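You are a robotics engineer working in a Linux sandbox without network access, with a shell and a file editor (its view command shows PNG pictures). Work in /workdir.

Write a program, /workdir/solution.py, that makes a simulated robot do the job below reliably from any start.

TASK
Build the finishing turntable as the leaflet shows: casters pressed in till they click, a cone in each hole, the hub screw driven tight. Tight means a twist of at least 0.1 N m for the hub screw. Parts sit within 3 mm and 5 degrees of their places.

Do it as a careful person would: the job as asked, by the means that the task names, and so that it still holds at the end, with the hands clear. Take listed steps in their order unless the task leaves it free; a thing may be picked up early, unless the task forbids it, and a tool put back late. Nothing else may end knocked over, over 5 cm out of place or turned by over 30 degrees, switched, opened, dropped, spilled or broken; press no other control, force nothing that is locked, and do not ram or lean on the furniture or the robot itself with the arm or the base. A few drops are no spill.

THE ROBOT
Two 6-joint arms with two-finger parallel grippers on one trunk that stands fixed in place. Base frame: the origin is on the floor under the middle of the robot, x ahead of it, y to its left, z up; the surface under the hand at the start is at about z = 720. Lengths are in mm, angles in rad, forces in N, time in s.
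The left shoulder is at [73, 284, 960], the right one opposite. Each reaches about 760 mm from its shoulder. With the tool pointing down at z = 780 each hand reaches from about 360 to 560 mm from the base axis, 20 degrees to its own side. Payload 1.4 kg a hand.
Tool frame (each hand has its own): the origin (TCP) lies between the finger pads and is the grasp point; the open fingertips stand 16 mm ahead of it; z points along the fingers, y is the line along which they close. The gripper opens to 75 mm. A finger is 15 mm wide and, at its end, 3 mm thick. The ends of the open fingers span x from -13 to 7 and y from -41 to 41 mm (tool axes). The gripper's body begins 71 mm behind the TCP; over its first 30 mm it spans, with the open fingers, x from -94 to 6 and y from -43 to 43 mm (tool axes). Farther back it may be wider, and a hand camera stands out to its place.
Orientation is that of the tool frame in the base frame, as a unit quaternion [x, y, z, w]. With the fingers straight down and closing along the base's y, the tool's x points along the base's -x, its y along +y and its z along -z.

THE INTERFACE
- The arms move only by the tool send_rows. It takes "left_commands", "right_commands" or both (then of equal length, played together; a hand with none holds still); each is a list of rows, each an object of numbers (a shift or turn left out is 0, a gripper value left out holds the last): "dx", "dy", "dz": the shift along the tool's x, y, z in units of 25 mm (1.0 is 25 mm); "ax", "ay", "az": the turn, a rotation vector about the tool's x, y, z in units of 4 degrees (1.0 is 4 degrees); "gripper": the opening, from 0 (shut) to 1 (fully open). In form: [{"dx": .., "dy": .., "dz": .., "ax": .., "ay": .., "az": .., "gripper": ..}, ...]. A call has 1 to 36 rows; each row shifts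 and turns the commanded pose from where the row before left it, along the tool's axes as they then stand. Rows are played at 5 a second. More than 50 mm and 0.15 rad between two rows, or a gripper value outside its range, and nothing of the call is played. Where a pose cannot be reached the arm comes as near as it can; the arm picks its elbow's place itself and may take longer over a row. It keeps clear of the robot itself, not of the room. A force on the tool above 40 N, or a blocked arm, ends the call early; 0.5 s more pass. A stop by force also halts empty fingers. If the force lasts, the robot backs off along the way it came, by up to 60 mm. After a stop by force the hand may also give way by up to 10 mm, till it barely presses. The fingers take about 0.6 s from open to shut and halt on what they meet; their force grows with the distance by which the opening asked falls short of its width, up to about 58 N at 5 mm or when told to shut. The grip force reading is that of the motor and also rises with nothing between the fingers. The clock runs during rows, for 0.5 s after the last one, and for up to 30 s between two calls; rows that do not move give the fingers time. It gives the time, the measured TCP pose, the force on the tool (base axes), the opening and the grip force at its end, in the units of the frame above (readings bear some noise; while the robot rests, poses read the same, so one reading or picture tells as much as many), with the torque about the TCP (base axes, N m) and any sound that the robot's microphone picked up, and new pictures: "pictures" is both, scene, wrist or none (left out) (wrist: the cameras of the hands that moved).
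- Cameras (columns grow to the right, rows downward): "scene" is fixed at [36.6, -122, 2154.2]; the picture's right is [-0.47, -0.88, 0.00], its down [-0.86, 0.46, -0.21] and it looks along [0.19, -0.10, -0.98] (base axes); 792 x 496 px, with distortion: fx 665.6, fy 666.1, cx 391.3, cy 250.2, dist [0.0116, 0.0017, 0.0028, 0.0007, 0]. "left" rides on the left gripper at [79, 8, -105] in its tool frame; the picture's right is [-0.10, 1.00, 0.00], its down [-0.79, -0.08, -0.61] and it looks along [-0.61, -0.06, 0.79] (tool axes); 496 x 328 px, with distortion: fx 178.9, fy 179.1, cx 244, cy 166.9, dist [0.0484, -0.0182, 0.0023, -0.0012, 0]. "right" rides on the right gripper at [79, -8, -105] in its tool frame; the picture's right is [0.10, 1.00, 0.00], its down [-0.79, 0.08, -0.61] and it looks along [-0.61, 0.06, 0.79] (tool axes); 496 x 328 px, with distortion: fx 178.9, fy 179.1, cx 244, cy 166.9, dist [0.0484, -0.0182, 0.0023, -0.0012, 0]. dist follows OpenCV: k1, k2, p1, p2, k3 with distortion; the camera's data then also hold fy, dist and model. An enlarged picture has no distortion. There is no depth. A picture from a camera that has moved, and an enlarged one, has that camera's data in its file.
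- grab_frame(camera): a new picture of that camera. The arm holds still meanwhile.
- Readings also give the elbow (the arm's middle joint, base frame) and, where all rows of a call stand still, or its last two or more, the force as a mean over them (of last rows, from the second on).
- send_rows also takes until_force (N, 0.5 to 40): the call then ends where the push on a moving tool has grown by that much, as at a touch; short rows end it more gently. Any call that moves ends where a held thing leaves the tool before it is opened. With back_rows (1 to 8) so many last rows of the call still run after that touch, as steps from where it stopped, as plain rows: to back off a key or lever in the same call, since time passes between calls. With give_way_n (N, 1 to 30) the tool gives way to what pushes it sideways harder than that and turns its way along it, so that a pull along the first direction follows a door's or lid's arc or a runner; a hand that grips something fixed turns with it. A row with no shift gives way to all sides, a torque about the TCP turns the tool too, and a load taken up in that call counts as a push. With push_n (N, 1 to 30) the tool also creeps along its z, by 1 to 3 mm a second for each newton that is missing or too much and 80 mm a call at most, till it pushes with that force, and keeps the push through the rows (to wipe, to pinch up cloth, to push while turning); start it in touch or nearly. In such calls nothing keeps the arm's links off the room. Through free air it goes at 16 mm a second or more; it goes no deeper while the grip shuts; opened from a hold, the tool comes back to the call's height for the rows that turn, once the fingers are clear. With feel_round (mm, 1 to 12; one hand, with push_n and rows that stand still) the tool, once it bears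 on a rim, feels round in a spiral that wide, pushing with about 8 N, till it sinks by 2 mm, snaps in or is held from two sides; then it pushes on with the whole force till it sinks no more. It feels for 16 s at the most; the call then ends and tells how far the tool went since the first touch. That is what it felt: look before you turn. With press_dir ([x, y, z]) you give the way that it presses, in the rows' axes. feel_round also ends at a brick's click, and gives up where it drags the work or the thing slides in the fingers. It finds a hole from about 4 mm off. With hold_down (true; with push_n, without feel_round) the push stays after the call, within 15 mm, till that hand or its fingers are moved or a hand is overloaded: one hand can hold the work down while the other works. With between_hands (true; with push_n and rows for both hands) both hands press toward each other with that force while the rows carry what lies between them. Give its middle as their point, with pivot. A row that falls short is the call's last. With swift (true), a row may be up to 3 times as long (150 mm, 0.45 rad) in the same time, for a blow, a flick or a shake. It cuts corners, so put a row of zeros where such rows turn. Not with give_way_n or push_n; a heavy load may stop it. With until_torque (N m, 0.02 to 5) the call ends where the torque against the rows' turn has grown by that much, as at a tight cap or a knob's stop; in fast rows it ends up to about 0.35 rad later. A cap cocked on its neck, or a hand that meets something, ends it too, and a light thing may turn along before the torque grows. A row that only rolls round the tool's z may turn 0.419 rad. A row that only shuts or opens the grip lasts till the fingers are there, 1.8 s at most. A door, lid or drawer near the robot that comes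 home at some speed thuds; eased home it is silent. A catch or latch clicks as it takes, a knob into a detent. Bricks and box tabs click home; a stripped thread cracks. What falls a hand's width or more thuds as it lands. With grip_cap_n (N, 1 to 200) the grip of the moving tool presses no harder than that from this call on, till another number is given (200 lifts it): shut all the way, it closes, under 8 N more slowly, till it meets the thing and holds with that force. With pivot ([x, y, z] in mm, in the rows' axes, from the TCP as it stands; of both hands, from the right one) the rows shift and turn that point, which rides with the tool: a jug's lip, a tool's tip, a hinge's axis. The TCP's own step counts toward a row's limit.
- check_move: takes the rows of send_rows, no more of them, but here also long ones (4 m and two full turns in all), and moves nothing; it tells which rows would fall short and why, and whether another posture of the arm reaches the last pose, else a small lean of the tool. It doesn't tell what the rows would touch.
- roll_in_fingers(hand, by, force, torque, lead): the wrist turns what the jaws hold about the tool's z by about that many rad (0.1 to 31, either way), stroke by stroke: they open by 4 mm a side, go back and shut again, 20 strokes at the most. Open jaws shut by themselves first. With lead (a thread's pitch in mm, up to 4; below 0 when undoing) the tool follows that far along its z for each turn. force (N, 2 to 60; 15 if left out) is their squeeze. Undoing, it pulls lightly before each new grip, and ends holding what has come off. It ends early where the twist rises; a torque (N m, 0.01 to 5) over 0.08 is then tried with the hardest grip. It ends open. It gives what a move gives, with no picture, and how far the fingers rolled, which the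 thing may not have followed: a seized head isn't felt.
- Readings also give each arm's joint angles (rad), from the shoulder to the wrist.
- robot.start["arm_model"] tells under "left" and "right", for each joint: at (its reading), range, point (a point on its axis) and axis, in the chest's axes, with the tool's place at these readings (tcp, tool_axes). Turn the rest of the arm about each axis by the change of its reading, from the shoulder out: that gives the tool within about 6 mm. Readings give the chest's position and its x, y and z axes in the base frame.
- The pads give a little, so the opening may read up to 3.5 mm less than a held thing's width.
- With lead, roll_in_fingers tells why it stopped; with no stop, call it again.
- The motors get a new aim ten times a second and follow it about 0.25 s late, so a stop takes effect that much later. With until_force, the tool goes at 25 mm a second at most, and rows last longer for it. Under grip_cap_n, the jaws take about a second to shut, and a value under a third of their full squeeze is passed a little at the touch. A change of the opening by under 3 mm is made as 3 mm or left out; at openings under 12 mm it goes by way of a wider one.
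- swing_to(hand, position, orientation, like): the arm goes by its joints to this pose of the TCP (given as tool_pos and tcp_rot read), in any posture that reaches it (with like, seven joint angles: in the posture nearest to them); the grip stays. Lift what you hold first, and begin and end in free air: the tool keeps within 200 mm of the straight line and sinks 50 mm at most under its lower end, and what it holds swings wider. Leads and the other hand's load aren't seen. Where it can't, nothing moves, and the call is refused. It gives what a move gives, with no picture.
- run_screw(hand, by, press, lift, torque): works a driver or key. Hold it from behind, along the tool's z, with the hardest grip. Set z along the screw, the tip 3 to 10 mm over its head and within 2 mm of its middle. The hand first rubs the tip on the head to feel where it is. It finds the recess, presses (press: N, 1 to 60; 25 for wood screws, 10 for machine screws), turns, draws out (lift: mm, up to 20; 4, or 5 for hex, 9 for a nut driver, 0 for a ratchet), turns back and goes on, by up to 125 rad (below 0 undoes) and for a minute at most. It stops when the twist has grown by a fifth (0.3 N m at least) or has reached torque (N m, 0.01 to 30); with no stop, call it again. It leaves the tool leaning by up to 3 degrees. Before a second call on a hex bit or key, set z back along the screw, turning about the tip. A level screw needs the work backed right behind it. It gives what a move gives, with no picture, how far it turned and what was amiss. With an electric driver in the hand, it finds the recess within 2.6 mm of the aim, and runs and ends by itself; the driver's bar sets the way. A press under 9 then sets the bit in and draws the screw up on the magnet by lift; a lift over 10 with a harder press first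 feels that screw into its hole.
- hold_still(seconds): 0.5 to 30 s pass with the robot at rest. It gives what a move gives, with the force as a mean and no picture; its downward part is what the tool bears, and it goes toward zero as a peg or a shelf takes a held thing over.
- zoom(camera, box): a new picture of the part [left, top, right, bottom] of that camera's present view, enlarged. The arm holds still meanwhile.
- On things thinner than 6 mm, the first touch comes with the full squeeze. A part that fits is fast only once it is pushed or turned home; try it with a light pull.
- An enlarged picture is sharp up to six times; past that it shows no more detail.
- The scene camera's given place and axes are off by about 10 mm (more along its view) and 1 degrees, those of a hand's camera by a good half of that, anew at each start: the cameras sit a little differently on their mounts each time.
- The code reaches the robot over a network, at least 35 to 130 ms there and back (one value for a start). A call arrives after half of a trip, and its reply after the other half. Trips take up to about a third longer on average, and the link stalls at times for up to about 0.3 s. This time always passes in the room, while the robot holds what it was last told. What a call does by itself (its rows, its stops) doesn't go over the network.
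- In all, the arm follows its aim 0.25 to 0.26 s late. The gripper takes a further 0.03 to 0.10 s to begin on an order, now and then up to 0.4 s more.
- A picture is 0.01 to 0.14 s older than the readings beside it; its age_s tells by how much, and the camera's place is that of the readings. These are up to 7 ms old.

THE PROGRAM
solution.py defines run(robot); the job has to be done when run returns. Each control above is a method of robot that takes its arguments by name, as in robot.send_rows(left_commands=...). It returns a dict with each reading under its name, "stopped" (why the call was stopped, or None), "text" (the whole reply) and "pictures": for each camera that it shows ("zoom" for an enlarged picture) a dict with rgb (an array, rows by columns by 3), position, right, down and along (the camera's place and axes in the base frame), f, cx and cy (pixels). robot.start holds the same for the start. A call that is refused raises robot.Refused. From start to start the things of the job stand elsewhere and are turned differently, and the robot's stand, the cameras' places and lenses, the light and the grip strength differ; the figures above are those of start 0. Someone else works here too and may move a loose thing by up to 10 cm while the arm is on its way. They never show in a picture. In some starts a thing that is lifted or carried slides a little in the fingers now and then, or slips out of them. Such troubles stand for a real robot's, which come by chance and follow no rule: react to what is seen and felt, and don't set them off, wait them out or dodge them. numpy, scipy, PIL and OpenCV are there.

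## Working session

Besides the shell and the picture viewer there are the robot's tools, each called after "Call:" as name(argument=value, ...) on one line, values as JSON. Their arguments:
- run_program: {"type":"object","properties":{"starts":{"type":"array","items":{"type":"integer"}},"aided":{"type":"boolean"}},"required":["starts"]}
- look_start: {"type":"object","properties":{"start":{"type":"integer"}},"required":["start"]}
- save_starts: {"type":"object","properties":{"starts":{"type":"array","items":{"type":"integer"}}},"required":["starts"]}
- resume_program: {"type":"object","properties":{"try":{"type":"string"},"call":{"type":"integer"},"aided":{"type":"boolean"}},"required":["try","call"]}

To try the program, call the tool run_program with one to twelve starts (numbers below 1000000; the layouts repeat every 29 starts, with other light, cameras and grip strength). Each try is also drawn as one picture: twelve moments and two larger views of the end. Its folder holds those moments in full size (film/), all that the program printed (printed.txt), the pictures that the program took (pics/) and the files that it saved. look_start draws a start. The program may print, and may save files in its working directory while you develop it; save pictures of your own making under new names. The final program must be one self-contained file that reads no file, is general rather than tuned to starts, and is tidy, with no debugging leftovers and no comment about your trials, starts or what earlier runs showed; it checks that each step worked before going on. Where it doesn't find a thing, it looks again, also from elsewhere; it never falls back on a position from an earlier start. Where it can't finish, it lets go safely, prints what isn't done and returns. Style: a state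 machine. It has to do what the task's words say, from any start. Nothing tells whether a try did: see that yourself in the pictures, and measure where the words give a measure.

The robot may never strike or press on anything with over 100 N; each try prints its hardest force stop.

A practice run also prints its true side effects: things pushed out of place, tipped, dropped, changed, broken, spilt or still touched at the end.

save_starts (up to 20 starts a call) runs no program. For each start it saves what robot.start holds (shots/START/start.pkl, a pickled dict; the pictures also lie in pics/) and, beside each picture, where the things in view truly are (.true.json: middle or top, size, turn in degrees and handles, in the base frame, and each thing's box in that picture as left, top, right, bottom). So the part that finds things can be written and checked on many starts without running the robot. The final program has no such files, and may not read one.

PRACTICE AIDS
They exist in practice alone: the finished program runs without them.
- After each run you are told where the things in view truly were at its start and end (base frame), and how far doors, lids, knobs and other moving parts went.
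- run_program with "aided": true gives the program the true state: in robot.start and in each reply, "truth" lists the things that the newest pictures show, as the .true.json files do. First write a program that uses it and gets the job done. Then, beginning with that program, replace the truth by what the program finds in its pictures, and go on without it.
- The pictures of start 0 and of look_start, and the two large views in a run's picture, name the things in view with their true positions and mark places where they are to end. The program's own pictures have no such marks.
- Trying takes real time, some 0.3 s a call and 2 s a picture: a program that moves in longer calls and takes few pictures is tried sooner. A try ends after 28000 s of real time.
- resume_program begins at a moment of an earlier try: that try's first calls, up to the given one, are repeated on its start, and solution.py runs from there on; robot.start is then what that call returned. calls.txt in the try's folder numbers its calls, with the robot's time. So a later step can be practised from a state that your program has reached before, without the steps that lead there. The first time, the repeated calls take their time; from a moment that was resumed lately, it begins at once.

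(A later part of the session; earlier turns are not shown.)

```bash
cd /workdir && cat src/g_arm.py src/j_pilot.py
```

```text
# ---------------------------------------------------------------- moving an arm

class Trouble(Exception):
    """A step didn't work out; the text says what was seen or felt."""


class NoWay(Trouble):
    """A move wasn't begun, as there is no way for it."""


def read_pose(reply, hand):
    T = placed(np.eye(4), reply[f"{hand}_tool_pos"])
    T[:3, :3] = Rotation.from_quat(reply[f"{hand}_tcp_rot"]).as_matrix()
    return T


def row_between(A, B):
    """The row that takes the commanded pose from A to B."""
    step = step_between(np.eye(4), inverse(A) @ B)
    return dict(zip(("ax", "ay", "az", "dx", "dy", "dz"), np.r_[np.degrees(step[:3]) / 4, step[3:] / 25].tolist()))


def eased(span):
    """Fractions of a move that starts and ends gently; span is its length in full-speed rows."""
    count = int(np.ceil(max(1.5 * span, 2.2 * np.sqrt(span), 1)))
    return (1 - np.cos(np.pi * np.arange(1, count + 1) / count)) / 2


def straight(A, B, pace=40.0):
    """Poses, one to a row, on the straight way from A to B."""
    step = step_between(A, B)
    return np.array([nudged(A, part * step) for part in eased(max(length(step[3:]) / pace, length(step[:3]) / 0.12))])


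class Arm:
    """One arm. Friction leaves each joint short of its order by a lag, and a force on the tool bends
    the soft joints; the orders make up for both."""

    LEAST_LAG = np.array([0.008, 0.0055, 0.008, 0.011, 0.013, 0.0125])
    LAG_BY_TORQUE = np.array([0, 0.0018, 0.0012, 0.0045, 0.010, 0])
    DROOP = np.array([0, 0.00055, 0.0002, 0, 0, 0])
    STIFFNESS = np.array([100.0, 100.0, 115.0, 13.0, 13.0, 13.0])
    FULL_OPENING = 75.0
    LIFT, STEERING = 1, [1, 3, 4]

    def __init__(self, robot, hand, calibration):
        self.robot, self.hand, self.side, self.calibration = robot, hand, SIDES[hand], calibration
        self.lens = robot.start["pictures"][hand]
        self.held, self.sounds = None, []
        self.read(robot.start)
        self.order, self.anchored = self.q, False

    def read(self, reply):
        self.reply = reply
        self.q = np.delete(reply[f"{self.hand}_joint angles"], 2)
        self.opening = reply[f"{self.hand}_grip_width"]
        self.sounds += [reply["heard"]] if reply.get("heard") else []

    def jacobian(self, q, point):
        """How a point (tool axes) turns and shifts with each joint, one joint to a row."""
        points, axes, tool = joint_frames(self.side, q)
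        return np.concatenate([axes, np.cross(axes, carry(tool, np.array([point], float)) - points)], -1)

    def torques(self, q, force, point):
        """Joint torques (N m) that exert a force (base axes) at a point (tool axes)."""
        return 1e-3 * self.jacobian(q, point)[..., 3:] @ force

    def bearing(self, q):
        """Joint torques that bear the held thing."""
        return self.torques(q, [0, 0, self.held.shape.weight], self.held.middle) if self.held else np.zeros(6)

    def strain(self, q):
        """How far the orders must lie from the joints to hold them still, and by how much friction makes them lag."""
        weight, bearing = gravity_torques(*joint_frames(self.side, q)), self.bearing(q)
        return bearing / self.STIFFNESS - self.DROOP * weight, self.LEAST_LAG + self.LAG_BY_TORQUE * abs(weight - bearing)

    def sag(self, q):
        return -self.calibration.values[self.hand][6:12] * self.bearing(q)

    def play(self, q):
        return np.tanh((self.order - q - self.strain(q)[0]) / 0.004)

    def tool(self, q, play=0.0):
        return self.calibration.tool(self.hand, q + self.sag(q), play)

    @property
    def pose(self):
        return self.tool(self.q, self.play(self.q))

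    def joints(self, T):
        q = self.calibration.joints(self.hand, T)
        return q - self.sag(q)

    def swing(self, q):
        T = forward(self.side, q)
        self.read(self.robot.swing_to(hand=self.hand, position=place(T).tolist(), like=np.insert(q, 2, 0).tolist(),
                                      orientation=Rotation.from_matrix(T[:3, :3]).as_quat().tolist()))
        self.order, self.anchored = q, True

    def reorder(self, order):
        """Give a nearby order outright. Rows only shift the last command, which strays from the orders
        after a stop and when the arm is nearly straight."""
        try:
            self.swing(np.clip(order, JOINT_LOW, JOINT_HIGH))
        except self.robot.Refused:
            self.anchored = True
            self.send([order] * 2)

    def anchor(self):
        if not self.anchored:
            self.reorder(self.order)

    def rows(self, orders):
        rows, last = [], self.order
        for order in orders:
            step = step_between(forward(self.side, last), forward(self.side, order))
            count = int(max(length(step[3:]) / 47, length(step[:3]) / 0.143)) + 1
            poses = forward(self.side, np.linspace(last, order, count + 1))
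            rows += [row_between(A, B) for A, B in zip(poses, poses[1:])]
            last = order
        return rows

    def send(self, orders, opening=None):
        """Play joint orders, one to a row."""
        orders = np.clip(orders, JOINT_LOW, JOINT_HIGH)
        rows = self.rows(orders)
        if opening is not None:
            rows[0]["gripper"] = float(np.clip(opening / self.FULL_OPENING, 0, 1))
        for first in range(0, len(rows), 36):
            self.read(self.robot.send_rows(**{f"{self.hand}_commands": rows[first:first + 36]}))
            reasons = [value for key, value in self.reply.items() if value and (key == "stopped" or "out of reach" in key)]
            if reasons:
                self.order, self.anchored = self.q + self.strain(self.q)[0], False
                raise Trouble(f"the {self.hand} arm was stopped: {reasons[0]}")
        self.order = orders[-1]

    def orders_along(self, path):
        """Orders that take the joints truly along a path of joint angles."""
        slack, first = self.calibration.slack(self.hand), self.strain(self.q)[0]
        held, order, orders = self.q - slack * self.play(self.q), self.order - first, []
        for q, strain, lag in zip(path, *self.strain(np.array(path))):
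            moving, sense = abs(q - held) > 0.0006, np.sign(q - held)
            if not orders:
                orders.append(np.where(moving, held + 0.8 * (lag + slack) * sense, order) + first)
            order, held = np.where(moving, q + (lag + slack) * sense, order), np.where(moving, q, held)
            orders.append(order + strain)
        return orders

    def follow(self, path, opening=None, still=2):
        self.anchor()
        orders = self.orders_along(path)
        self.send(orders + orders[-1:] * still, opening)

    def move(self, T, pace=40.0, opening=None, still=2):
        poses = straight(self.pose, T, pace)
        path = self.joints(poses).clip(JOINT_LOW, JOINT_HIGH)
        if length(place(self.tool(path)) - place(poses)).max() > 5:
            raise NoWay(f"the {self.hand} arm doesn't reach far enough")
        self.follow(path, opening, still)

    def rest(self, rows=1, opening=None):
        self.anchor()
        self.send([self.order] * rows, opening)

    def relax(self):
        """Take the strain out of the joints where they stand."""
        self.reorder(self.q + self.strain(self.q)[0])

    def creep(self, step, rows=1, share=1.0):
        """Move some joints by a small step, allowing for a share of their lag, or for as much as they are
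        already taut. The other joints are eased, so that friction holds them."""
        self.anchor()
        strain, lag = self.strain(self.q)
        gap, sense = self.order - self.q - strain, np.sign(step)
        taut = sense * (gap * sense).clip(share * lag, 2.2 * lag) + self.calibration.slack(self.hand) * (sense - self.play(self.q))
        start = self.q + strain + np.where(sense == 0, gap.clip(-0.5 * lag, 0.5 * lag), taut)
        self.send(start + np.outer(np.r_[np.linspace(0, 1, rows + 1)[rows < 2:], 1, 1], step))

    def steer(self, target, point, tolerances, rounds=5):
        """Bring a point of the tool to a target by the shoulder's lift and two joints of the wrist,
        till the share of each is within its tolerance (mm)."""
        for _ in range(rounds):
            J, step = self.jacobian(self.q, point)[self.STEERING, 3:], np.zeros(6)
            needed = np.linalg.solve(J @ J.T + 100 * np.eye(3), J @ (target - place(self.pose @ shift(*point))))
            step[self.STEERING] = np.where(abs(needed) * length(J) > tolerances, needed.clip(-0.04, 0.04), 0)
            if not step.any():
                break
            self.creep(step, share=0.7)

    def sinking(self, point):
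        """The way that a point of the tool goes for each mm that the shoulder alone sinks it, and the shoulder's turn for that."""
        way = self.jacobian(self.q, point)[self.LIFT, 3:]
        return way / -way[2], 1 / -way[2]

    def sink(self, point, depth, beyond=0.0, rows=4):
        """Lower a point of the tool by the shoulder alone, which keeps truly to its arc, and turn it that much (rad) beyond."""
        self.creep(np.eye(6)[self.LIFT] * (self.sinking(point)[1] * depth + beyond), rows)

    def press(self, force, point, seconds=1.0):
        """Push with a force (base axes) at a point of the tool that already bears on something."""
        strain = self.torques(self.q, np.array(force, float), point) / self.STIFFNESS
        self.send(self.order + np.outer(np.r_[eased(5 * seconds / 1.5), 1], strain))

    def look(self, target, radius):
        """An enlarged picture of the surroundings of a point."""
        camera = self.pose @ inverse(self.calibration.tool_in_camera(self.hand))
        local = carry(inverse(camera), np.array([target], float))[0]
        size = np.array(self.lens["rgb"].shape[1::-1])
        half = np.clip(self.lens["f"] * radius / local[2], size[1] / 12, size[1] / 2) * size / size[1]
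        middle = np.clip(local[:2] / local[2] * self.lens["f"] + [self.lens["cx"], self.lens["cy"]], half, size - half)
        return self.picture(np.r_[middle - half, middle + half])

    def picture(self, box):
        picture = self.robot.zoom(camera=self.hand, box=[float(edge) for edge in box])["pictures"]["zoom"]
        shown = picture_pose(picture) @ inverse(self.calibration.nominal[self.hand])
        q = self.q if length(place(shown) - place(forward(self.side, self.q))) < 1.5 else joints_for(self.side, shown)
        view = View(picture, self.hand, q + self.sag(q), self.play(q), self.opening)
        self.calibration.locate(view)
        return view
# ---------------------------------------------------------------- finding ways for an arm

class Pilot(Arm):
    """An arm that keeps clear of what the scene holds, and passes above any small part, known or not."""

    LOWEST_WAY = 835

    def __init__(self, robot, hand, calibration, scene):
        super().__init__(robot, hand, calibration)
        self.scene, self.shunned, self.baffled = scene, [], 0
        self.parked = joints_for(self.side, hand_pose([300, 370 * self.side, 1060], 0, 20))

    def forearm(self, q):
        points = joint_frames(self.side, q)[0]
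        return points[..., 3:4, :] + (points[..., 2:3, :] - points[..., 3:4, :]) * np.linspace(0, 1, 6)[:, None]

    def note_place(self, q):
        """Enter this arm in the scene at these joint angles, for the other one to keep clear of."""
        hand = np.array([[-12, 0, -15, 50], [-44, 0, -80, 85], [-44, 0, -170, 50], [80, 0, -115, 35]], float)
        spheres = [np.c_[carry(self.tool(q), hand[:, :3]), hand[:, 3]], np.c_[self.forearm(q), np.full(6, 50)]]
        if self.held:
            spheres.append(np.c_[carry(self.tool(q) @ self.held.pose, self.held.shape.spheres[:, :3]), self.held.shape.spheres[:, 3]])
        self.scene.arms[self.hand] = Thing(Balls(np.concatenate(spheres)), np.eye(4))

    def gaps(self, q, opening, skip=(), held=None):
        """How far each piece of the hand, the forearm and a held thing is from anything else, at joint angles (n x 6)."""
        spheres, skip = FINGERS.spheres(opening), [*skip, self.scene.arms.get(self.hand)]
        spheres[:, 3] += 0.04 * (FINGERS.TIP - spheres[:, 2])
        if held:
            spheres = np.r_[spheres, np.c_[carry(held.pose, held.shape.spheres[:, :3]), held.shape.spheres[:, 3]]]
        hand = self.scene.distance(carry(self.tool(q), spheres[:, :3]), skip) - spheres[:, 3]
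        return np.c_[hand, self.scene.distance(self.forearm(q), skip) - 45]

    def clearance(self, q, opening, held=None):
        return self.gaps(q, opening, held=held).min(-1)

    def reaches(self, T, room=0.06):
        """Joint angles for poses, and which of them are truly within reach."""
        q = self.joints(T)
        return q, (joint_room(q) > room) & (length(place(self.tool(q)) - place(T)) < 1.0)

    def between(self, a, b):
        step = step_between(forward(self.side, a), forward(self.side, b))
        span = max(length(step[3:]) / 42, length(step[:3]) / 0.125, abs(b - a).max() / 0.125)
        return a + eased(span)[:, None] * (b - a)

    def awkwardness(self, q):
        """The cost of joint angles near their ends, with a nearly straight elbow or a twisted wrist, or like some
        at which things went wrong."""
        return (12 * np.maximum(0.3 - joint_room(q), 0) + 50 * np.maximum(0.95 - q[:, 2], 0) ** 2 + 0.3 * q[:, 5] ** 2
                + 2 * (q[:, 4] - np.pi / 2) ** 2 + self.dislike(q))

    def dislike(self, q):
        return sum(8 * np.exp(-(length(q - other) / 0.35) ** 2) for other in self.shunned)

    def escapes(self, q, height, pace=40.0):
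        """Paths from joint angles to a pose that much higher: straight up, drawn in or out, or a little way up
        and then by the joints."""
        T = self.tool(q)
        inward = unit((shoulder(self.side) - place(T)) * [1, 1, 0])
        for drift in (0 * inward, 0.3 * inward, [0.3, 0, 0], 0.7 * inward, [0.7, 0, -0.2], inward - [0, 0, 0.3]):
            path, fine = self.reaches(straight(T, shift(*height * (drift + np.array([0, 0, 1]))) @ T, pace), 0.0)
            if fine.all():
                yield path
        path, fine = self.reaches(straight(T, raised(T, min(height, 30)), 20), 0.0)
        first = np.r_[[q], path[np.cumprod(fine) > 0]]
        ends = [first[-1] - 0.9 * np.eye(6)[self.LIFT]] + [np.r_[q[0] + aside, self.parked[1:5], q[5]] for aside in (0, 0.4, -0.4)]
        for end in ends:
            way = np.linspace(first[-1], end, 25)
            gained = place(self.tool(way))[:, 2] - T[2, 3]
            yield np.r_[first, self.between(first[-1], way[np.minimum(gained, height).argmax()])]

    def route(self, goal, opening):
        """The lowest way to the goal's joint angles that keeps clear, and by how much it does."""
        ends = np.array([self.q, goal])
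        tight, spots = self.clearance(ends, opening, self.held), place(self.tool(ends))

        def spare(path):
            dense = np.concatenate([path, (path[1:] + path[:-1]) / 2])
            gone = length(place(self.tool(dense))[:, None] - spots)
            needed = np.minimum((np.minimum(tight, 30) - 3 + 0.2 * np.maximum(gone - 25, 0)).min(1), 25)
            return (self.clearance(dense, opening, self.held) - needed).min()

        def first_clear(paths):
            best = None
            for path in paths:
                trial = path, spare(path)
                best = trial if best is None or trial[1] > best[1] else best
                if best[1] >= 0:
                    break
            return best

        def by_level(level):
            up, down = (first_clear(self.escapes(q, level - z))[0] if level > z + 10 else np.array([q])
                        for q, z in zip(ends, spots[:, 2]))
            return np.concatenate([up[len(up) < 2:], self.between(up[-1], down[-1]), down[-2::-1], [goal]])

        nearby = length((spots[1] - spots[0])[:2]) < 25 and abs(goal - self.q).max() < 0.5
        return first_clear(by_level(level) for level in [0] * int(nearby) + [*range(self.LOWEST_WAY, 1200, 45)])

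    def travel(self, goal, opening=None, daring=1):
        """Go round all obstacles to the goal's joint angles."""
        path, spare = self.route(goal, max(self.opening, opening or 0))
        if spare < -15 * daring:
            self.shunned.append(goal)
            self.baffled += 1
            raise NoWay(f"the {self.hand} arm has no clear way")
        self.baffled = 0
        self.follow(path, opening)
        if path[:, 2].min() < 1.0:
            self.reorder(self.order)

    def park(self):
        if abs(self.q - self.parked).max() > 0.1:
            self.travel(self.parked, daring=1 + self.baffled / 2)

    def viewpoints(self, target, distance, slant=25.0, unlike=(), apart=40.0, margin=25.0, skip=()):
        """Joint angles, the best first, to see a point from about that far and at that slant from the
        vertical, if possible from another direction than the views that it should be unlike."""
        bearing = np.degrees(np.arctan2(*(target - shoulder(self.side))[1::-1]))
        yaw, pitch, stretch = grid(bearing + np.arange(-100, 101, 20), np.arange(-25, 66, 10), [1, 1.3, 1.7, 2.3]).T
        T = hand_pose(np.zeros(3), yaw, pitch)
        camera = place(inverse(self.calibration.tool_in_camera(self.hand)))
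        sight = T[:, :3, :3] @ [-0.26, 0, 0.966]
        T = placed(T, target - sight * distance * stretch[:, None] - T[:, :3, :3] @ camera)
        q, fine = self.reaches(T)
        cost = (abs(np.degrees(np.arccos(np.minimum(-sight[:, 2], 1))) - slant) / 15 + 2.5 * np.log(stretch)
                + 0.4 * abs(q - self.q).max(1) + 2 * np.maximum(0.9 - q[:, 2], 0))
        for view in unlike:
            cost += np.maximum(apart - np.degrees(np.arccos(np.clip(sight @ unit(target - view.eye), -1, 1))), 0) / 7
        refused = []
        for k in (k for k in np.argsort(cost) if fine[k]):
            line = target - sight[k] * np.arange(35, distance * stretch[k] - 20, 12)[:, None]
            if all(length(q[k] - other) > 0.4 for other in refused) \
                    and self.scene.distance(line, [*skip, self.scene.arms.get(self.hand)]).min() > 8 \
                    and self.clearance(q[k:k + 1], self.opening, held=self.held)[0] > margin:
                yield q[k]
                refused.append(q[k])

    def look(self, target, radius):
        """An enlarged picture in which what the hand holds is masked."""
        view = super().look(target, radius)
        return view.without(self.held.shape.hulls(view.tool @ self.held.pose)) if self.held else view
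```

```bash
cd /workdir && cat src/k_hand.py src/m_plan.py
```

```text
# ---------------------------------------------------------------- taking and placing parts

def heading_of(T):
    return np.degrees(np.arctan2(T[..., 1, 2], T[..., 0, 2]))


def spun(poses, angles):
    return (poses[..., None, :, :] @ turn(2, np.radians(angles))).reshape(-1, 4, 4)


def ways_round(pose):
    """Poses that look the same as a turned part's pose, and whose y is about level."""
    level = leaning(place(pose), heading_of(pose), tilt_of(pose))
    if not 12 < tilt_of(pose) < 168:
        return spun(level, np.arange(0, 360, 15))
    return spun(level, np.add.outer([0, 180], [-24, -12, 0, 12, 24]).ravel())


class Takings:
    """Ways to take a part: their costs, the part's poses in the fingers, the tool's poses, and the openings."""

    def __init__(self, costs, grasps, poses, openings):
        self.costs, self.grasps, self.poses, self.openings = costs, grasps, poses, openings

    def __getitem__(self, keep):
        return Takings(self.costs[keep], self.grasps[keep], self.poses[keep], self.openings[keep])

    def thinned(self):
        """The two best for each lean of the part in the fingers."""
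        alike = self.grasps[:, :3, 2] @ self.grasps[:, :3, 2].T > 0.999
        return self[(alike & (self.costs < self.costs[:, None])).sum(1) < 2]


class Transfer:
    """A way for an arm to move a part: how it is taken, the tool's pose at which it is set down,
    the seat that it goes into (None on the table), and the cost of it all."""

    def __init__(self, arm, cost, taking, setting, seat):
        self.arm, self.cost, self.setting, self.seat = arm, cost, setting, seat
        self.grasp, self.taking, self.opening = taking.grasps, taking.poses, taking.openings


class Hand(Pilot):
    """An arm that takes parts and sets them in."""

    PADS = np.array([[-1, 11, 0], [-1, 12.8, 1], [-3.5, 13, 2], [1.8, 13, 2]])
    FINGERTIPS = np.array([-1.0, 0.0, FINGERS.TIP])
    RELEASE, HOPELESS, HOVER, DROP = 9.0, 45.0, 6.0, 2.0

    def grasps(self, shape, pads=4, step=5):
        """A part's possible poses in the fingers, and the cost of the place on the pads (x, z, cost) that each uses."""
        pad, height, lean = grid(range(pads), shape.grips, np.arange(-180, 180, step)).T
        x, z, cost = self.PADS[pad.astype(int)].T
        return shift(x, 0, z) @ inverse(hand_pose(np.zeros(3), 0, lean)) @ shift(z=-height), cost

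    def ease(self, T, opening, skip=(), lift=30.0, short=0.0):
        """The cost of working at tool poses, or so much short of them: infinite out of reach, and high close to anything."""
        T = raised(T, short)
        cost = np.full(len(T), np.inf)
        likely = np.nonzero((T[:, 2, 2] < -0.45) & (abs(T[:, 2, 1]) < 0.5))[0]
        likely = likely[joint_room(joints_for(self.side, T[likely])) > -0.08]
        for some in np.array_split(likely, len(likely) // 800 + 1):
            q, fine = self.reaches(T[some], 0.05)
            fine &= self.reaches(raised(T[some], lift), 0.03)[1]
            if fine.any():
                q, some = q[fine], some[fine]
                gaps = self.gaps(q, opening, skip)
                slant = np.degrees(np.arccos(np.minimum(-T[some, 2, 2], 1)))
                cost[some] = (0.004 * (np.maximum(6 - gaps, 0) ** 2).sum(1) + 12 * np.maximum(0.8 - gaps.min(1), 0)
                              + (slant / 25) ** 2 * np.where(T[some, 2, 0] < 0, 1.3, 1) + 25 * T[some, 2, 1] ** 2
                              + self.awkwardness(q))
        return cost

    def ease_table(self, poses, grasps, opening, skip, lift=30.0, short=0.0):
        """The tool's poses and their costs for each grasp (rows) and each of a part's poses (columns)."""
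        T = poses @ inverse(grasps)[:, None]
        return T, self.ease(T.reshape(-1, 4, 4), opening, skip, lift, short).reshape(T.shape[:2])

    def takings(self, part):
        """The best way to take a part by each grasp that this hand can use."""
        grasps, pad_cost = self.grasps(part.shape)
        poses, openings = ways_round(part.pose), part.shape.width + np.array([14.0, 7.0])
        if part.shape is SLEEVE:
            poses = np.r_[poses, ways_round(part.pose @ shift(z=SLEEVE.height) @ turn(1, np.pi))]
        (T, wide), (_, narrow) = (self.ease_table(poses, grasps, opening, [part]) for opening in openings)
        costs = np.c_[wide, narrow + 2]
        which, column = np.divmod(costs.argmin(1), len(poses))
        takings = Takings(pad_cost + costs.min(1), grasps, T[np.arange(len(T)), column], openings[which])
        return takings[takings.costs < self.HOPELESS]

    def holding(self):
        """The present grasp as the only way to take the held part."""
        return Takings(np.zeros(1), self.held.pose[None], self.pose[None], np.array([self.opening]))

    def transfers(self, part, takings, goals, further=0.0, seat=None):
        """The best way, if there is one, to bring a part to one of the goal poses, each with a further cost."""
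        lift = seat.entry + 22 if seat else 30.0
        T, costs = self.ease_table(goals, takings.grasps, part.shape.width + self.RELEASE, [part], lift, self.DROP)
        totals = np.where(costs < self.HOPELESS, costs + takings.costs[:, None] + further, np.inf)
        if not np.isfinite(totals).any():
            return []
        row, column = np.unravel_index(totals.argmin(), totals.shape)
        return [Transfer(self, totals[row, column], takings[row], T[row, column], seat)]

    def rise(self, height, pace=40.0):
        self.follow(next(self.escapes(self.q, height, pace)))

    def hover(self, T, least, most, opening=None):
        """Travel to above a tool pose, as high within these bounds as the arm gets there."""
        q, fine = self.reaches(raised(T, np.linspace(least, most, 6)), 0.0)
        if not fine.any():
            raise NoWay(f"the {self.hand} arm doesn't reach far enough")
        self.travel(q[fine][-1], opening)

    def pinched(self, pose):
        """The point on the axis of a part (pose in the tool's axes) that lies between the pads."""
        return place(pose) + pose[:3, 2] * (pose[:3, 2] @ ([0, 0, 11] - place(pose)))

    def grip(self, part):
        """Shut the fingers on a part, which squares itself between them, and take up its weight."""
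        self.rest(3, 0)
        if abs(self.opening + 1.5 - part.shape.width) > 3:
            raise Trouble(f"the fingers shut to {self.opening} mm on the {part.shape.name}")
        pose = inverse(self.pose) @ part.pose
        middle = self.pinched(pose)
        squared = nudged(np.eye(4), np.r_[np.cross(pose[:3, 2], unit(pose[:3, 2] * [1, 0, 1])), 0, 0, 0])
        self.held = Thing(part.shape, shift(*middle * [1, 0, 1]) @ squared @ shift(*-middle) @ pose)
        self.scene.remove(part)
        self.send([self.order + self.bearing(self.q) / self.STIFFNESS])

    def has_lost(self):
        return bool(self.held) and self.opening < self.held.shape.width - 4.5

    def inspect(self):
        """Measure where the held part sits, as it may have slid or turned between the pads."""
        held = self.held
        if self.has_lost():
            raise Trouble(f"the {held.shape.name} has left the fingers")
        view = Arm.look(self, carry(self.pose, held.middle[None])[0], 0.65 * held.shape.extent + 14)
        pad, axis = self.pinched(held.pose), held.pose[:3, 2]
        prior = spread_matrix((1, 2, 10), 1e3, view.tool[:3, :3] @ np.c_[np.cross([0, 1, 0], axis), [0, 1, 0], axis]) \
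            + spread_matrix(1e3, (1.5, 0.7, 1.0), view.tool[:3, :3])
        fit = fit_pose(held.shape, view.tool @ held.pose, [view], prior, (2.5, 1.5, 1.0, 0.6))
        if fit.support < 0.6:
            x, z, lean = grid(np.arange(-6, 6.1, 1.0), np.arange(-6, 6.1, 1.0), np.arange(-12, 13, 4)).T
            poses = view.tool @ shift(x + pad[0], 0, z + pad[2]) @ turn(1, np.radians(lean)) @ shift(*-pad * [1, 0, 1]) @ held.pose
            start = poses[edge_score(held.shape.edges(view, fit.pose), poses, view, 0.8).argmax()]
            slid = fit_pose(held.shape, start, [view], prior, (1.5, 1.0, 0.6))
            fit = slid if slid.support > fit.support + 0.1 else fit
        held.pose = inverse(view.tool) @ fit.pose
        return fit.support

    @property
    def foot(self):
        return place(self.pose @ self.held.pose)

    def upright_at(self, goal):
        """The tool pose, turned as little as can be, at which the held part has the goal's place and axis."""
        part = self.pose @ self.held.pose
        return placed(nudged(part, np.r_[np.cross(part[:3, 2], goal[:3, 2]), 0, 0, 0]), place(goal)) @ inverse(self.held.pose)

    def approach(self, goal):
        """Come to about where the shoulder alone will sink the held thing, upright, to the goal, unless it is there."""
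        point = place(self.held.pose)
        way = self.sinking(point)[0]
        T = shift(*-self.HOVER * way) @ self.upright_at(goal)
        step = step_between(self.pose @ shift(*point), T @ shift(*point))
        if length(step[:3]) > 0.05 or abs(step[5]) > 6 or length(step[3:] + way * step[5]) > 5:
            self.move(T, 12)

    def aim(self, goal, tolerance=0.45):
        """Hover just where the shoulder alone will sink the held thing's foot to the goal."""
        point = place(self.held.pose)
        self.approach(goal)
        self.steer(place(goal) - self.HOVER * self.sinking(point)[0], point, (4.0, tolerance, tolerance))

    def sink_to(self, height, beyond=0.0, rows=4):
        self.sink(place(self.held.pose), self.foot[2] - height, beyond, rows)

    def peck(self, rim):
        """Lower the held part onto a hole's rim at that height and press lightly; gives how deep it has sunk."""
        self.sink_to(rim, 0.022, 6)
        if 1.2 < rim - self.foot[2] < 5:
            self.creep(np.eye(6)[self.LIFT] * 0.012, 2)
        return rim - self.foot[2]

    def touch_at(self, height):
        """Correct the held part's depth in front of the camera, given the height at which its foot stands."""
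        sight = self.foot - place(self.pose @ inverse(self.calibration.tool_in_camera(self.hand)))
        change = np.clip((height - self.foot[2]) / min(unit(sight)[2], -0.3), -5, 5) * unit(sight)
        self.held.pose = inverse(self.pose) @ shift(*change) @ self.pose @ self.held.pose

    def lower_into(self, goal):
        """Lower the held part, whose foot has found its hole, to the goal's depth; tells whether it got there."""
        for _ in range(2):
            self.move(self.upright_at(placed(goal, [*self.foot[:2], goal[2, 3] - 3])), 6)
            if self.foot[2] < goal[2, 3] + 4:
                return True
            self.relax()
        return False

    def let_go(self, opening):
        """Hand the held thing's weight over and open without stirring it; gives the thing as it was left."""
        thing, self.held = Thing(self.held.shape, self.pose @ self.held.pose), None
        self.relax()
        self.rest(3, opening)
        return thing
# ---------------------------------------------------------------- planning

EASY, WORTH_A_DETOUR, SETTING_DOWN, DEAD_END = 7.0, 16.0, 6.0, 200.0
Push = namedtuple("Push", "cost arm pose")


def cheapest(options):
    return min(options, key=lambda option: option.cost, default=None)


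def plan_move(cell, part, takings, seats, impatience):
    """The best next move for a part, given some arms' ways to take it: into one of the seats, the far
    ones first, or onto the table as a step toward them, which costs so much more. None if there is no such move."""
    takings = {arm: ways for arm, ways in takings.items() if len(ways.costs)}
    if not takings:
        return None
    origin = shoulder(min(takings, key=lambda arm: takings[arm].costs.min()).side)
    least, moves = min(ways.costs.min() for ways in takings.values()), []
    for rank, seat in enumerate(sorted(seats, key=lambda seat: -length(seat.middle - origin))):
        for arm, ways in takings.items():
            moves += arm.transfers(part, ways, ways_round(seat.pose), 0.5 * rank, seat)
        if moves and cheapest(moves).cost < least + EASY:
            break
    if not moves or cheapest(moves).cost > least + WORTH_A_DETOUR + impatience:
        moves += detours(cell, part, takings, seats, impatience)
    return cheapest(moves)


def detours(cell, part, takings, seats, impatience=0.0):
    """Each arm's best way to set a part down on the table, with a view to the moves that must follow."""
    shape = part.shape
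    spots = cell.scene.free_spots(part, (part.middle + seats[0].middle) / 2, 6)
    if not len(spots):
        return []
    spot, heading, tilt = grid(range(len(spots)), range(0, 360, 30), shape.stages).T
    rests = leaning(np.c_[spots[spot], np.zeros(len(spot))], heading, tilt) @ shift(z=-shape.middle[0, 2])
    rests[:, 2, 3] += TABLE - shape.hulls(rests)[0][..., 2].min(1)
    rests, goals = spun(rests, [0, 180]), np.concatenate([ways_round(seat.pose)[::2] for seat in seats[::2]])
    tables = []
    for arm in cell.arms.values():
        grasps, pad_cost = arm.grasps(shape, 2, 10)
        there = arm.ease_table(rests, grasps, shape.width + 14, [part])[1].reshape(len(grasps), -1, 2).min(2)
        tables.append((there, pad_cost, arm.ease_table(goals, grasps, shape.width + arm.RELEASE, [part])[1].min(1)))
    there, pad_cost, home = (np.concatenate(column) for column in zip(*tables))
    stop = SETTING_DOWN + 3.0 * (tilt == 0) * (shape in (CONE, CASTER))
    further = np.full(len(tilt), DEAD_END)
    for _ in range(3):
        onward = np.minimum(home, (there + further).min(1))
        further = np.minimum(stop + (there + (pad_cost + onward)[:, None]).min(0), DEAD_END)
    return [move for arm, ways in takings.items() for move in arm.transfers(part, ways.thinned(), rests, np.repeat(further, 2) + impatience)]


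def plan_shedding(cell, arm):
    """A way to bring the held part down to the table anyhow, as near to one of its rests as the hand allows."""
    part = Thing(arm.held.shape, arm.pose @ arm.held.pose)
    spots = np.r_[cell.scene.free_spots(part, part.middle, 8), [part.middle[:2]]]
    spot, yaw, pitch = grid(range(len(spots)), range(0, 360, 30), range(-40, 56, 4)).T
    T = hand_pose(np.c_[spots[spot], np.zeros(len(spot))], yaw, pitch)
    fingers, opening = FINGERS.spheres(arm.opening), part.shape.width + arm.RELEASE
    T[:, 2, 3] = TABLE + 1 - np.minimum(arm.held.shape.hulls(T @ arm.held.pose)[0][..., 2].min(1),
                                        (carry(T, fingers[:, :3])[..., 2] - fingers[:, 3]).min(1))
    costs = arm.ease(T, opening) + abs(tilt_of(T @ arm.held.pose)[:, None] - part.shape.stages).min(1)
    return Transfer(arm, costs.min(), arm.holding()[0], T[costs.argmin()], None)


def plan_push(arm, point):
    """The best pose for pressing down on a point with the shut fingertips."""
    yaw, pitch = grid(np.arange(0, 360, 15), np.arange(-10, 31, 5)).T
    T = hand_pose(point, yaw, pitch) @ shift(*-arm.FINGERTIPS)
    cost = arm.ease(raised(T, 6), 0) + (pitch / 8) ** 2 + 0.5 * length(joints_for(arm.side, T) - arm.q)
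    return Push(cost.min(), arm, T[cost.argmin()])


def driver_cost(arm, T, opening, strain=0.0):
    """The cost of tool poses for working with the driver, which may be pressed down with a force (N)."""
    q, fine = arm.reaches(T, 0.02)
    cost = np.full(len(T), np.inf)
    if fine.any():
        q = q[fine]
        pressed = q + arm.jacobian(q, [0, 0, 0])[..., 5] * -1e-3 * strain / arm.STIFFNESS
        gaps = np.minimum(arm.clearance(q, opening), arm.clearance(pressed, opening))
        cost[fine] = arm.awkwardness(q) + np.where(gaps > 2, 0.04 * np.maximum(15 - gaps, 0) ** 2, np.inf)
    return cost


def plan_driving(arm, takings, top):
    """The best way to stand the driver on the screw's top, given some ways to take it."""
    T = spun(placed(np.eye(4), top), np.arange(0, 360, 10)) @ inverse(takings.grasps)[:, None]
    flat = T.reshape(-1, 4, 4)
    costs = driver_cost(arm, flat, DRIVER.width, 20.0) + np.where(arm.reaches(raised(flat, 30), 0.0)[1], 0, np.inf)
    costs = costs.reshape(T.shape[:2]) + takings.costs[:, None]
    if not np.isfinite(costs).any():
        return []
    row, column = np.unravel_index(costs.argmin(), costs.shape)
    return [Transfer(arm, costs[row, column], takings[row], T[row, column], None)]


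def driver_takings(arm, driver):
    """Ways to take the driver by its body from the side and to draw it out of its block."""
    height, pitch, heading = grid(DRIVER.grips, range(40, 76, 5), range(0, 360, 90)).T
    grasps = inverse(shift(z=height) @ hand_pose(np.zeros(3), heading, pitch) @ shift(z=-2))
    T = driver.pose @ inverse(grasps)
    costs = driver_cost(arm, T, 60) + ((pitch - 55) / 15) ** 2 + 3 * (heading % 180 > 0)
    for other in (raised(T, DRIVER.DRAW), T @ shift(z=-DRIVER.APPROACH)):
        q, fine = arm.reaches(other, 0.0)
        costs += np.where(fine, 0.5 * arm.awkwardness(q), np.inf)
    return Takings(costs, grasps, T, np.full(len(T), arm.FULL_OPENING))[np.isfinite(costs)]
```

```bash
cd /workdir && cat src/l_cell.py
```

```text
# ---------------------------------------------------------------- the robot at its table

class Cell:
    """Both arms and all that they know of the table."""

    STATIONS = ((300, 380, -3), (420, 300, 8), (500, 380, 20), (500, 130, 20), (390, 80, 13), (300, 150, -2))
    STATION_HEIGHT, TILES = 1005, ((28, 0, 244, 143), (244, 0, 460, 143))
    HOLED = (BASE, PLATTER, CASTER_TRAY, CONE_TRAY)
    MOUNTED = TABLE + 35

    def __init__(self, robot):
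        start = robot.start
        self.scene = Scene()
        self.calibration = Calibration({hand: inverse(read_pose(start, hand)) @ picture_pose(start["pictures"][hand])
                                        for hand in SIDES})
        self.arms = {hand: Hand(robot, hand, self.calibration, self.scene) for hand in SIDES}
        self.survey = []

    def other(self, arm):
        return self.arms["left" if arm.hand == "right" else "right"]

    def make_way(self, arm):
        """Park the other arm unless it holds something, and tell the scene where to reckon with the arms."""
        other = self.other(arm)
        if not other.held:
            arm.note_place(arm.q)
            other.park()
        arm.note_place(arm.parked)
        other.note_place(other.q if other.held else other.parked)

    def view_of(self, arm, target, distance, radius, opening=None, **wishes):
        """A picture of a point from a well-chosen place, or None if the arm has none."""
        self.make_way(arm)
        for q in islice(arm.viewpoints(target, distance, **wishes), 4):
            try:
                arm.travel(q, opening)
            except NoWay:
                continue
            return arm.look(target, radius)
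        return None

    def sight(self, target, distance, radius, **wishes):
        """A picture of a point by the nearest empty hand that gets one."""
        arms = sorted((arm for arm in self.arms.values() if not arm.held), key=lambda arm: length(target - shoulder(arm.side)))
        for arm, eased_wishes in [(arm, more) for more in ({}, {"margin": 12}) for arm in arms]:
            view = self.view_of(arm, target, distance, radius, **{**wishes, **eased_wishes})
            if view:
                return view
        raise Trouble(f"no camera gets a sight of {target.round()}")

    # ------------------------------------------------------------ the first look round

    def sweep(self, height):
        """Pictures of the whole table from high above it."""
        views = []
        for arm in self.arms.values():
            self.make_way(arm)
            for x, y, pitch in self.STATIONS:
                pose = hand_pose([x, y * arm.side, self.STATION_HEIGHT + height], 0, pitch)
                arm.follow(arm.between(arm.q, joints_for(arm.side, pose)), arm.FULL_OPENING)
                views += [arm.picture(tile) for tile in self.TILES]
            arm.follow(arm.between(arm.q, arm.parked))
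        return views

    def calibrate(self, views):
        """Learn the arms' errors from the plates that these views show, and place those plates in the scene."""
        calibration = self.calibration
        self.survey += views
        for view in views:
            calibration.locate(view)
            holes = find_holes(view, TABLE + 18)
            for plate in self.HOLED:
                fit = find_plate(plate, view, holes, TABLE)
                if fit:
                    calibration.add(view, plate, fit)
        calibration.solve()
        for view in self.survey:
            calibration.locate(view)
        for plate, spot in calibration.latest.items():
            self.scene.set_fixture(plate, calibration.spots[spot])

    def place_fixtures(self):
        """Find the trays and the driver in the survey, and map what else stands about."""
        scene = self.scene
        for tray in (CASTER_TRAY, CONE_TRAY, HUB_TRAY):
            if tray not in self.calibration.latest:
                scene.fixtures.pop(tray, None)
                fit = find_outline(tray, self.survey, scene.covered(scene.fixtures.values(), 4), TABLE, range(0, 180, 5))
                if fit and fit.support > 0.35:
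                    scene.set_fixture(tray, fit.pose)
        for shape, pose in zip((BLOCK, DRIVER), find_driver(self.survey) or ()):
            scene.set_fixture(shape, pose)
        scene.map_clutter(self.survey)

    def study_base(self):
        """Look at the base with both hands from several sides, which ties the arms to each other."""
        for arm in self.arms.values():
            views = []
            for slant, opening in ((30, 42), (30, 20), (45, 68), (10, 75)):
                target = self.scene.fixtures[BASE].middle
                view = self.view_of(arm, target, 320, 125, opening, slant=slant, unlike=views, margin=60)
                views += [view] if view else []
            self.calibration.find_fingers(arm.hand, views)
            self.calibrate(views)

    # ------------------------------------------------------------ keeping up with things

    def level_of(self, plate):
        return self.MOUNTED if self.scene.fixtures[plate].pose[2, 3] > (TABLE + self.MOUNTED) / 2 else TABLE

    def place_plate(self, plate, pose):
        """Note a plate's pose; the base stays under a mounted platter."""
        self.scene.set_fixture(plate, pose)
        if self.level_of(plate) == self.MOUNTED:
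            self.scene.set_fixture(BASE, placed(self.scene.fixtures[BASE].pose, [*place(pose)[:2], TABLE]))

    def fit_plate(self, plate, view, span, spin=6):
        """A plate's fit in a view, up to a span (mm) from where it was. The base may have spun that
        far (degrees), and the platter by any angle."""
        pose, seats = self.scene.fixtures[plate].pose, [seat for seat in self.scene.fitted if seat.plate is plate]
        view = view.without([hull for arm in self.arms.values() if arm.held and arm.hand != view.hand
                             for hull in arm.held.shape.hulls(arm.pose @ arm.held.pose) + FINGERS.hulls(arm.pose, arm.opening)])

        def fitted(shape, start, view):
            level = leaning([*place(start)[:2], self.level_of(plate)], np.degrees(np.arctan2(start[1, 0], start[0, 0])), 0)
            return fit_pose(shape, start, [view], spread_matrix((0.5, 0.5, 3), (3, 3, 2)), (2.5, 1.5, 1.0, 0.6), level)

        def likeliest(shape, view, angles):
            x, y, angle = grid(np.linspace(-span, span, 9), np.linspace(-span, span, 9), angles).T
            poses = shift(x, y) @ pose @ turn(2, np.radians(angle))
            doubt = (x ** 2 + y ** 2) / span ** 2 + (angle / spin) ** 2
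            return poses[(edge_score(shape.edges(view, pose), poses, view, 1.5) - 0.01 * doubt).argmax()]

        if plate is PLATTER:
            bare = view.without_yellow()
            filled = [any(np.allclose(seat.foot[:2], hole) for seat in seats) for hole in PLATTER.holes]
            start = turn_platter(view, fitted(PLATTER_RIM, likeliest(PLATTER_RIM, bare, [0]), bare).pose, filled)
        else:
            start = likeliest(Laden(plate, seats), view, np.arange(-spin, spin + 1, 2))
        return fitted(Laden(plate, seats), start, view)

    def track(self, plate, view, span=5.0, spin=6):
        """Follow a plate in a view; tells whether it was there."""
        fit = self.fit_plate(plate, view, span, spin)
        if fit.support > 0.48:
            self.place_plate(plate, fit.pose)
        return fit.support > 0.48

    def relate_platter(self, arm, height):
        """Place the base by how the other hand sees it lie to the held platter, which rests that high above it."""
        own = arm.pose @ arm.held.pose
        view = self.other(arm).look(place(own) - [0, 0, 20], 130)
        base = self.fit_plate(BASE, view, 6)
        view = view.without(FINGERS.hulls(arm.pose, arm.opening) + PLATTER.hulls(own)[1:])
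        seen = fit_pose(PLATTER, placed(own, [*place(own)[:2], base.pose[2, 3] + height]), [view],
                        spread_matrix((0.5, 0.5, 3), (5, 5, 0.2)), (7.0, 4.0, 2.5, 1.5, 1.0))
        if min(base.support, seen.support) > 0.35:
            self.place_plate(BASE, shift(*place(own) - place(seen.pose)) @ base.pose)

    def refind(self, plate):
        """Look for a plate that is no longer where it was."""
        scene, thing, views = self.scene, self.scene.fixtures[plate], []
        for _ in range(2):
            views.append(self.sight(thing.middle, 340, 230, slant=15, unlike=views, apart=25, margin=70))
        others = [other for other in scene.fixtures.values() if length((other.middle - thing.middle)[:2]) > 30]
        ignored = scene.covered(others, 4) | scene.crowded | (length(COARSE.points(TABLE) - thing.middle) > 260)
        heading = np.degrees(np.arctan2(thing.pose[1, 0], thing.pose[0, 0]))
        fit = find_outline(plate, views, ignored, self.level_of(plate), heading + np.arange(-40, 41, 5) * (plate is BASE))
        if fit:
            self.place_plate(plate, plate.turned_like(fit.pose, thing.pose))
        if not fit or not any(self.track(plate, view, 8, 30) for view in views):
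            raise Trouble(f"the {plate.name} isn't to be seen near its last place")

    def refind_driver(self):
        views = []
        for _ in range(2):
            views.append(self.sight(self.scene.fixtures[BLOCK].middle, 380, 230, slant=40, unlike=views, margin=70,
                                    skip=[self.scene.fixtures[BLOCK], self.scene.fixtures[DRIVER]]))
        for shape, pose in zip((BLOCK, DRIVER), find_driver(views) or ()):
            self.scene.set_fixture(shape, pose)

    def notice(self, views, wanted, near, radius):
        """Find the loose parts that views show round a point, in place of those known there."""
        scene = self.scene
        found = find_parts(scene, [Evidence(view, scene) for view in views], wanted, near, radius)
        scene.loose = [part for part in scene.loose if length((part.middle - near)[:2]) > 0.7 * radius
                       and all(new.distance(part.middle[None])[0] > 5 for new in found)]
        scene.loose += [Thing(part.shape, part.pose, part.agreement) for part in found]

    def follow_part(self, arm, part):
        """Fit a part anew in a picture by the hand that is about to take it."""
        if part.shape is PLATTER:
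            there = self.track(PLATTER, arm.look(part.middle, 110), 8)
        else:
            pose = relocate(self.scene, part, arm.look(part.middle, 0.65 * part.shape.extent + 14))
            there = pose is not None
            part.pose = pose if there else part.pose
        if not there:
            raise Trouble(f"the {part.shape.name} isn't under the hand")

    def are_filled(self, seats):
        """For some seats of one plate: whether pictures from two sides show a part in its place in each."""
        plate, single, wide, sights = seats[0].plate, len(seats) == 1, [], []
        for _ in range(2):
            middle = np.mean([seat.middle for seat in seats], 0)
            wide.append(self.sight(middle, 190 if single else 270, 120, slant=32, unlike=wide, apart=50, skip=seats))
            if not self.track(plate, wide[-1], 8, 12):
                self.refind(plate)
                raise Trouble(f"the {plate.name} had moved")
            view = self.arms[wide[-1].hand].look(seats[0].middle, 36) if single else wide[-1]
            sights.append([view.from_frame(seat.pose) for seat in seats])
        return [seat.is_filled(views) for seat, views in zip(seats, zip(*sights))]
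```

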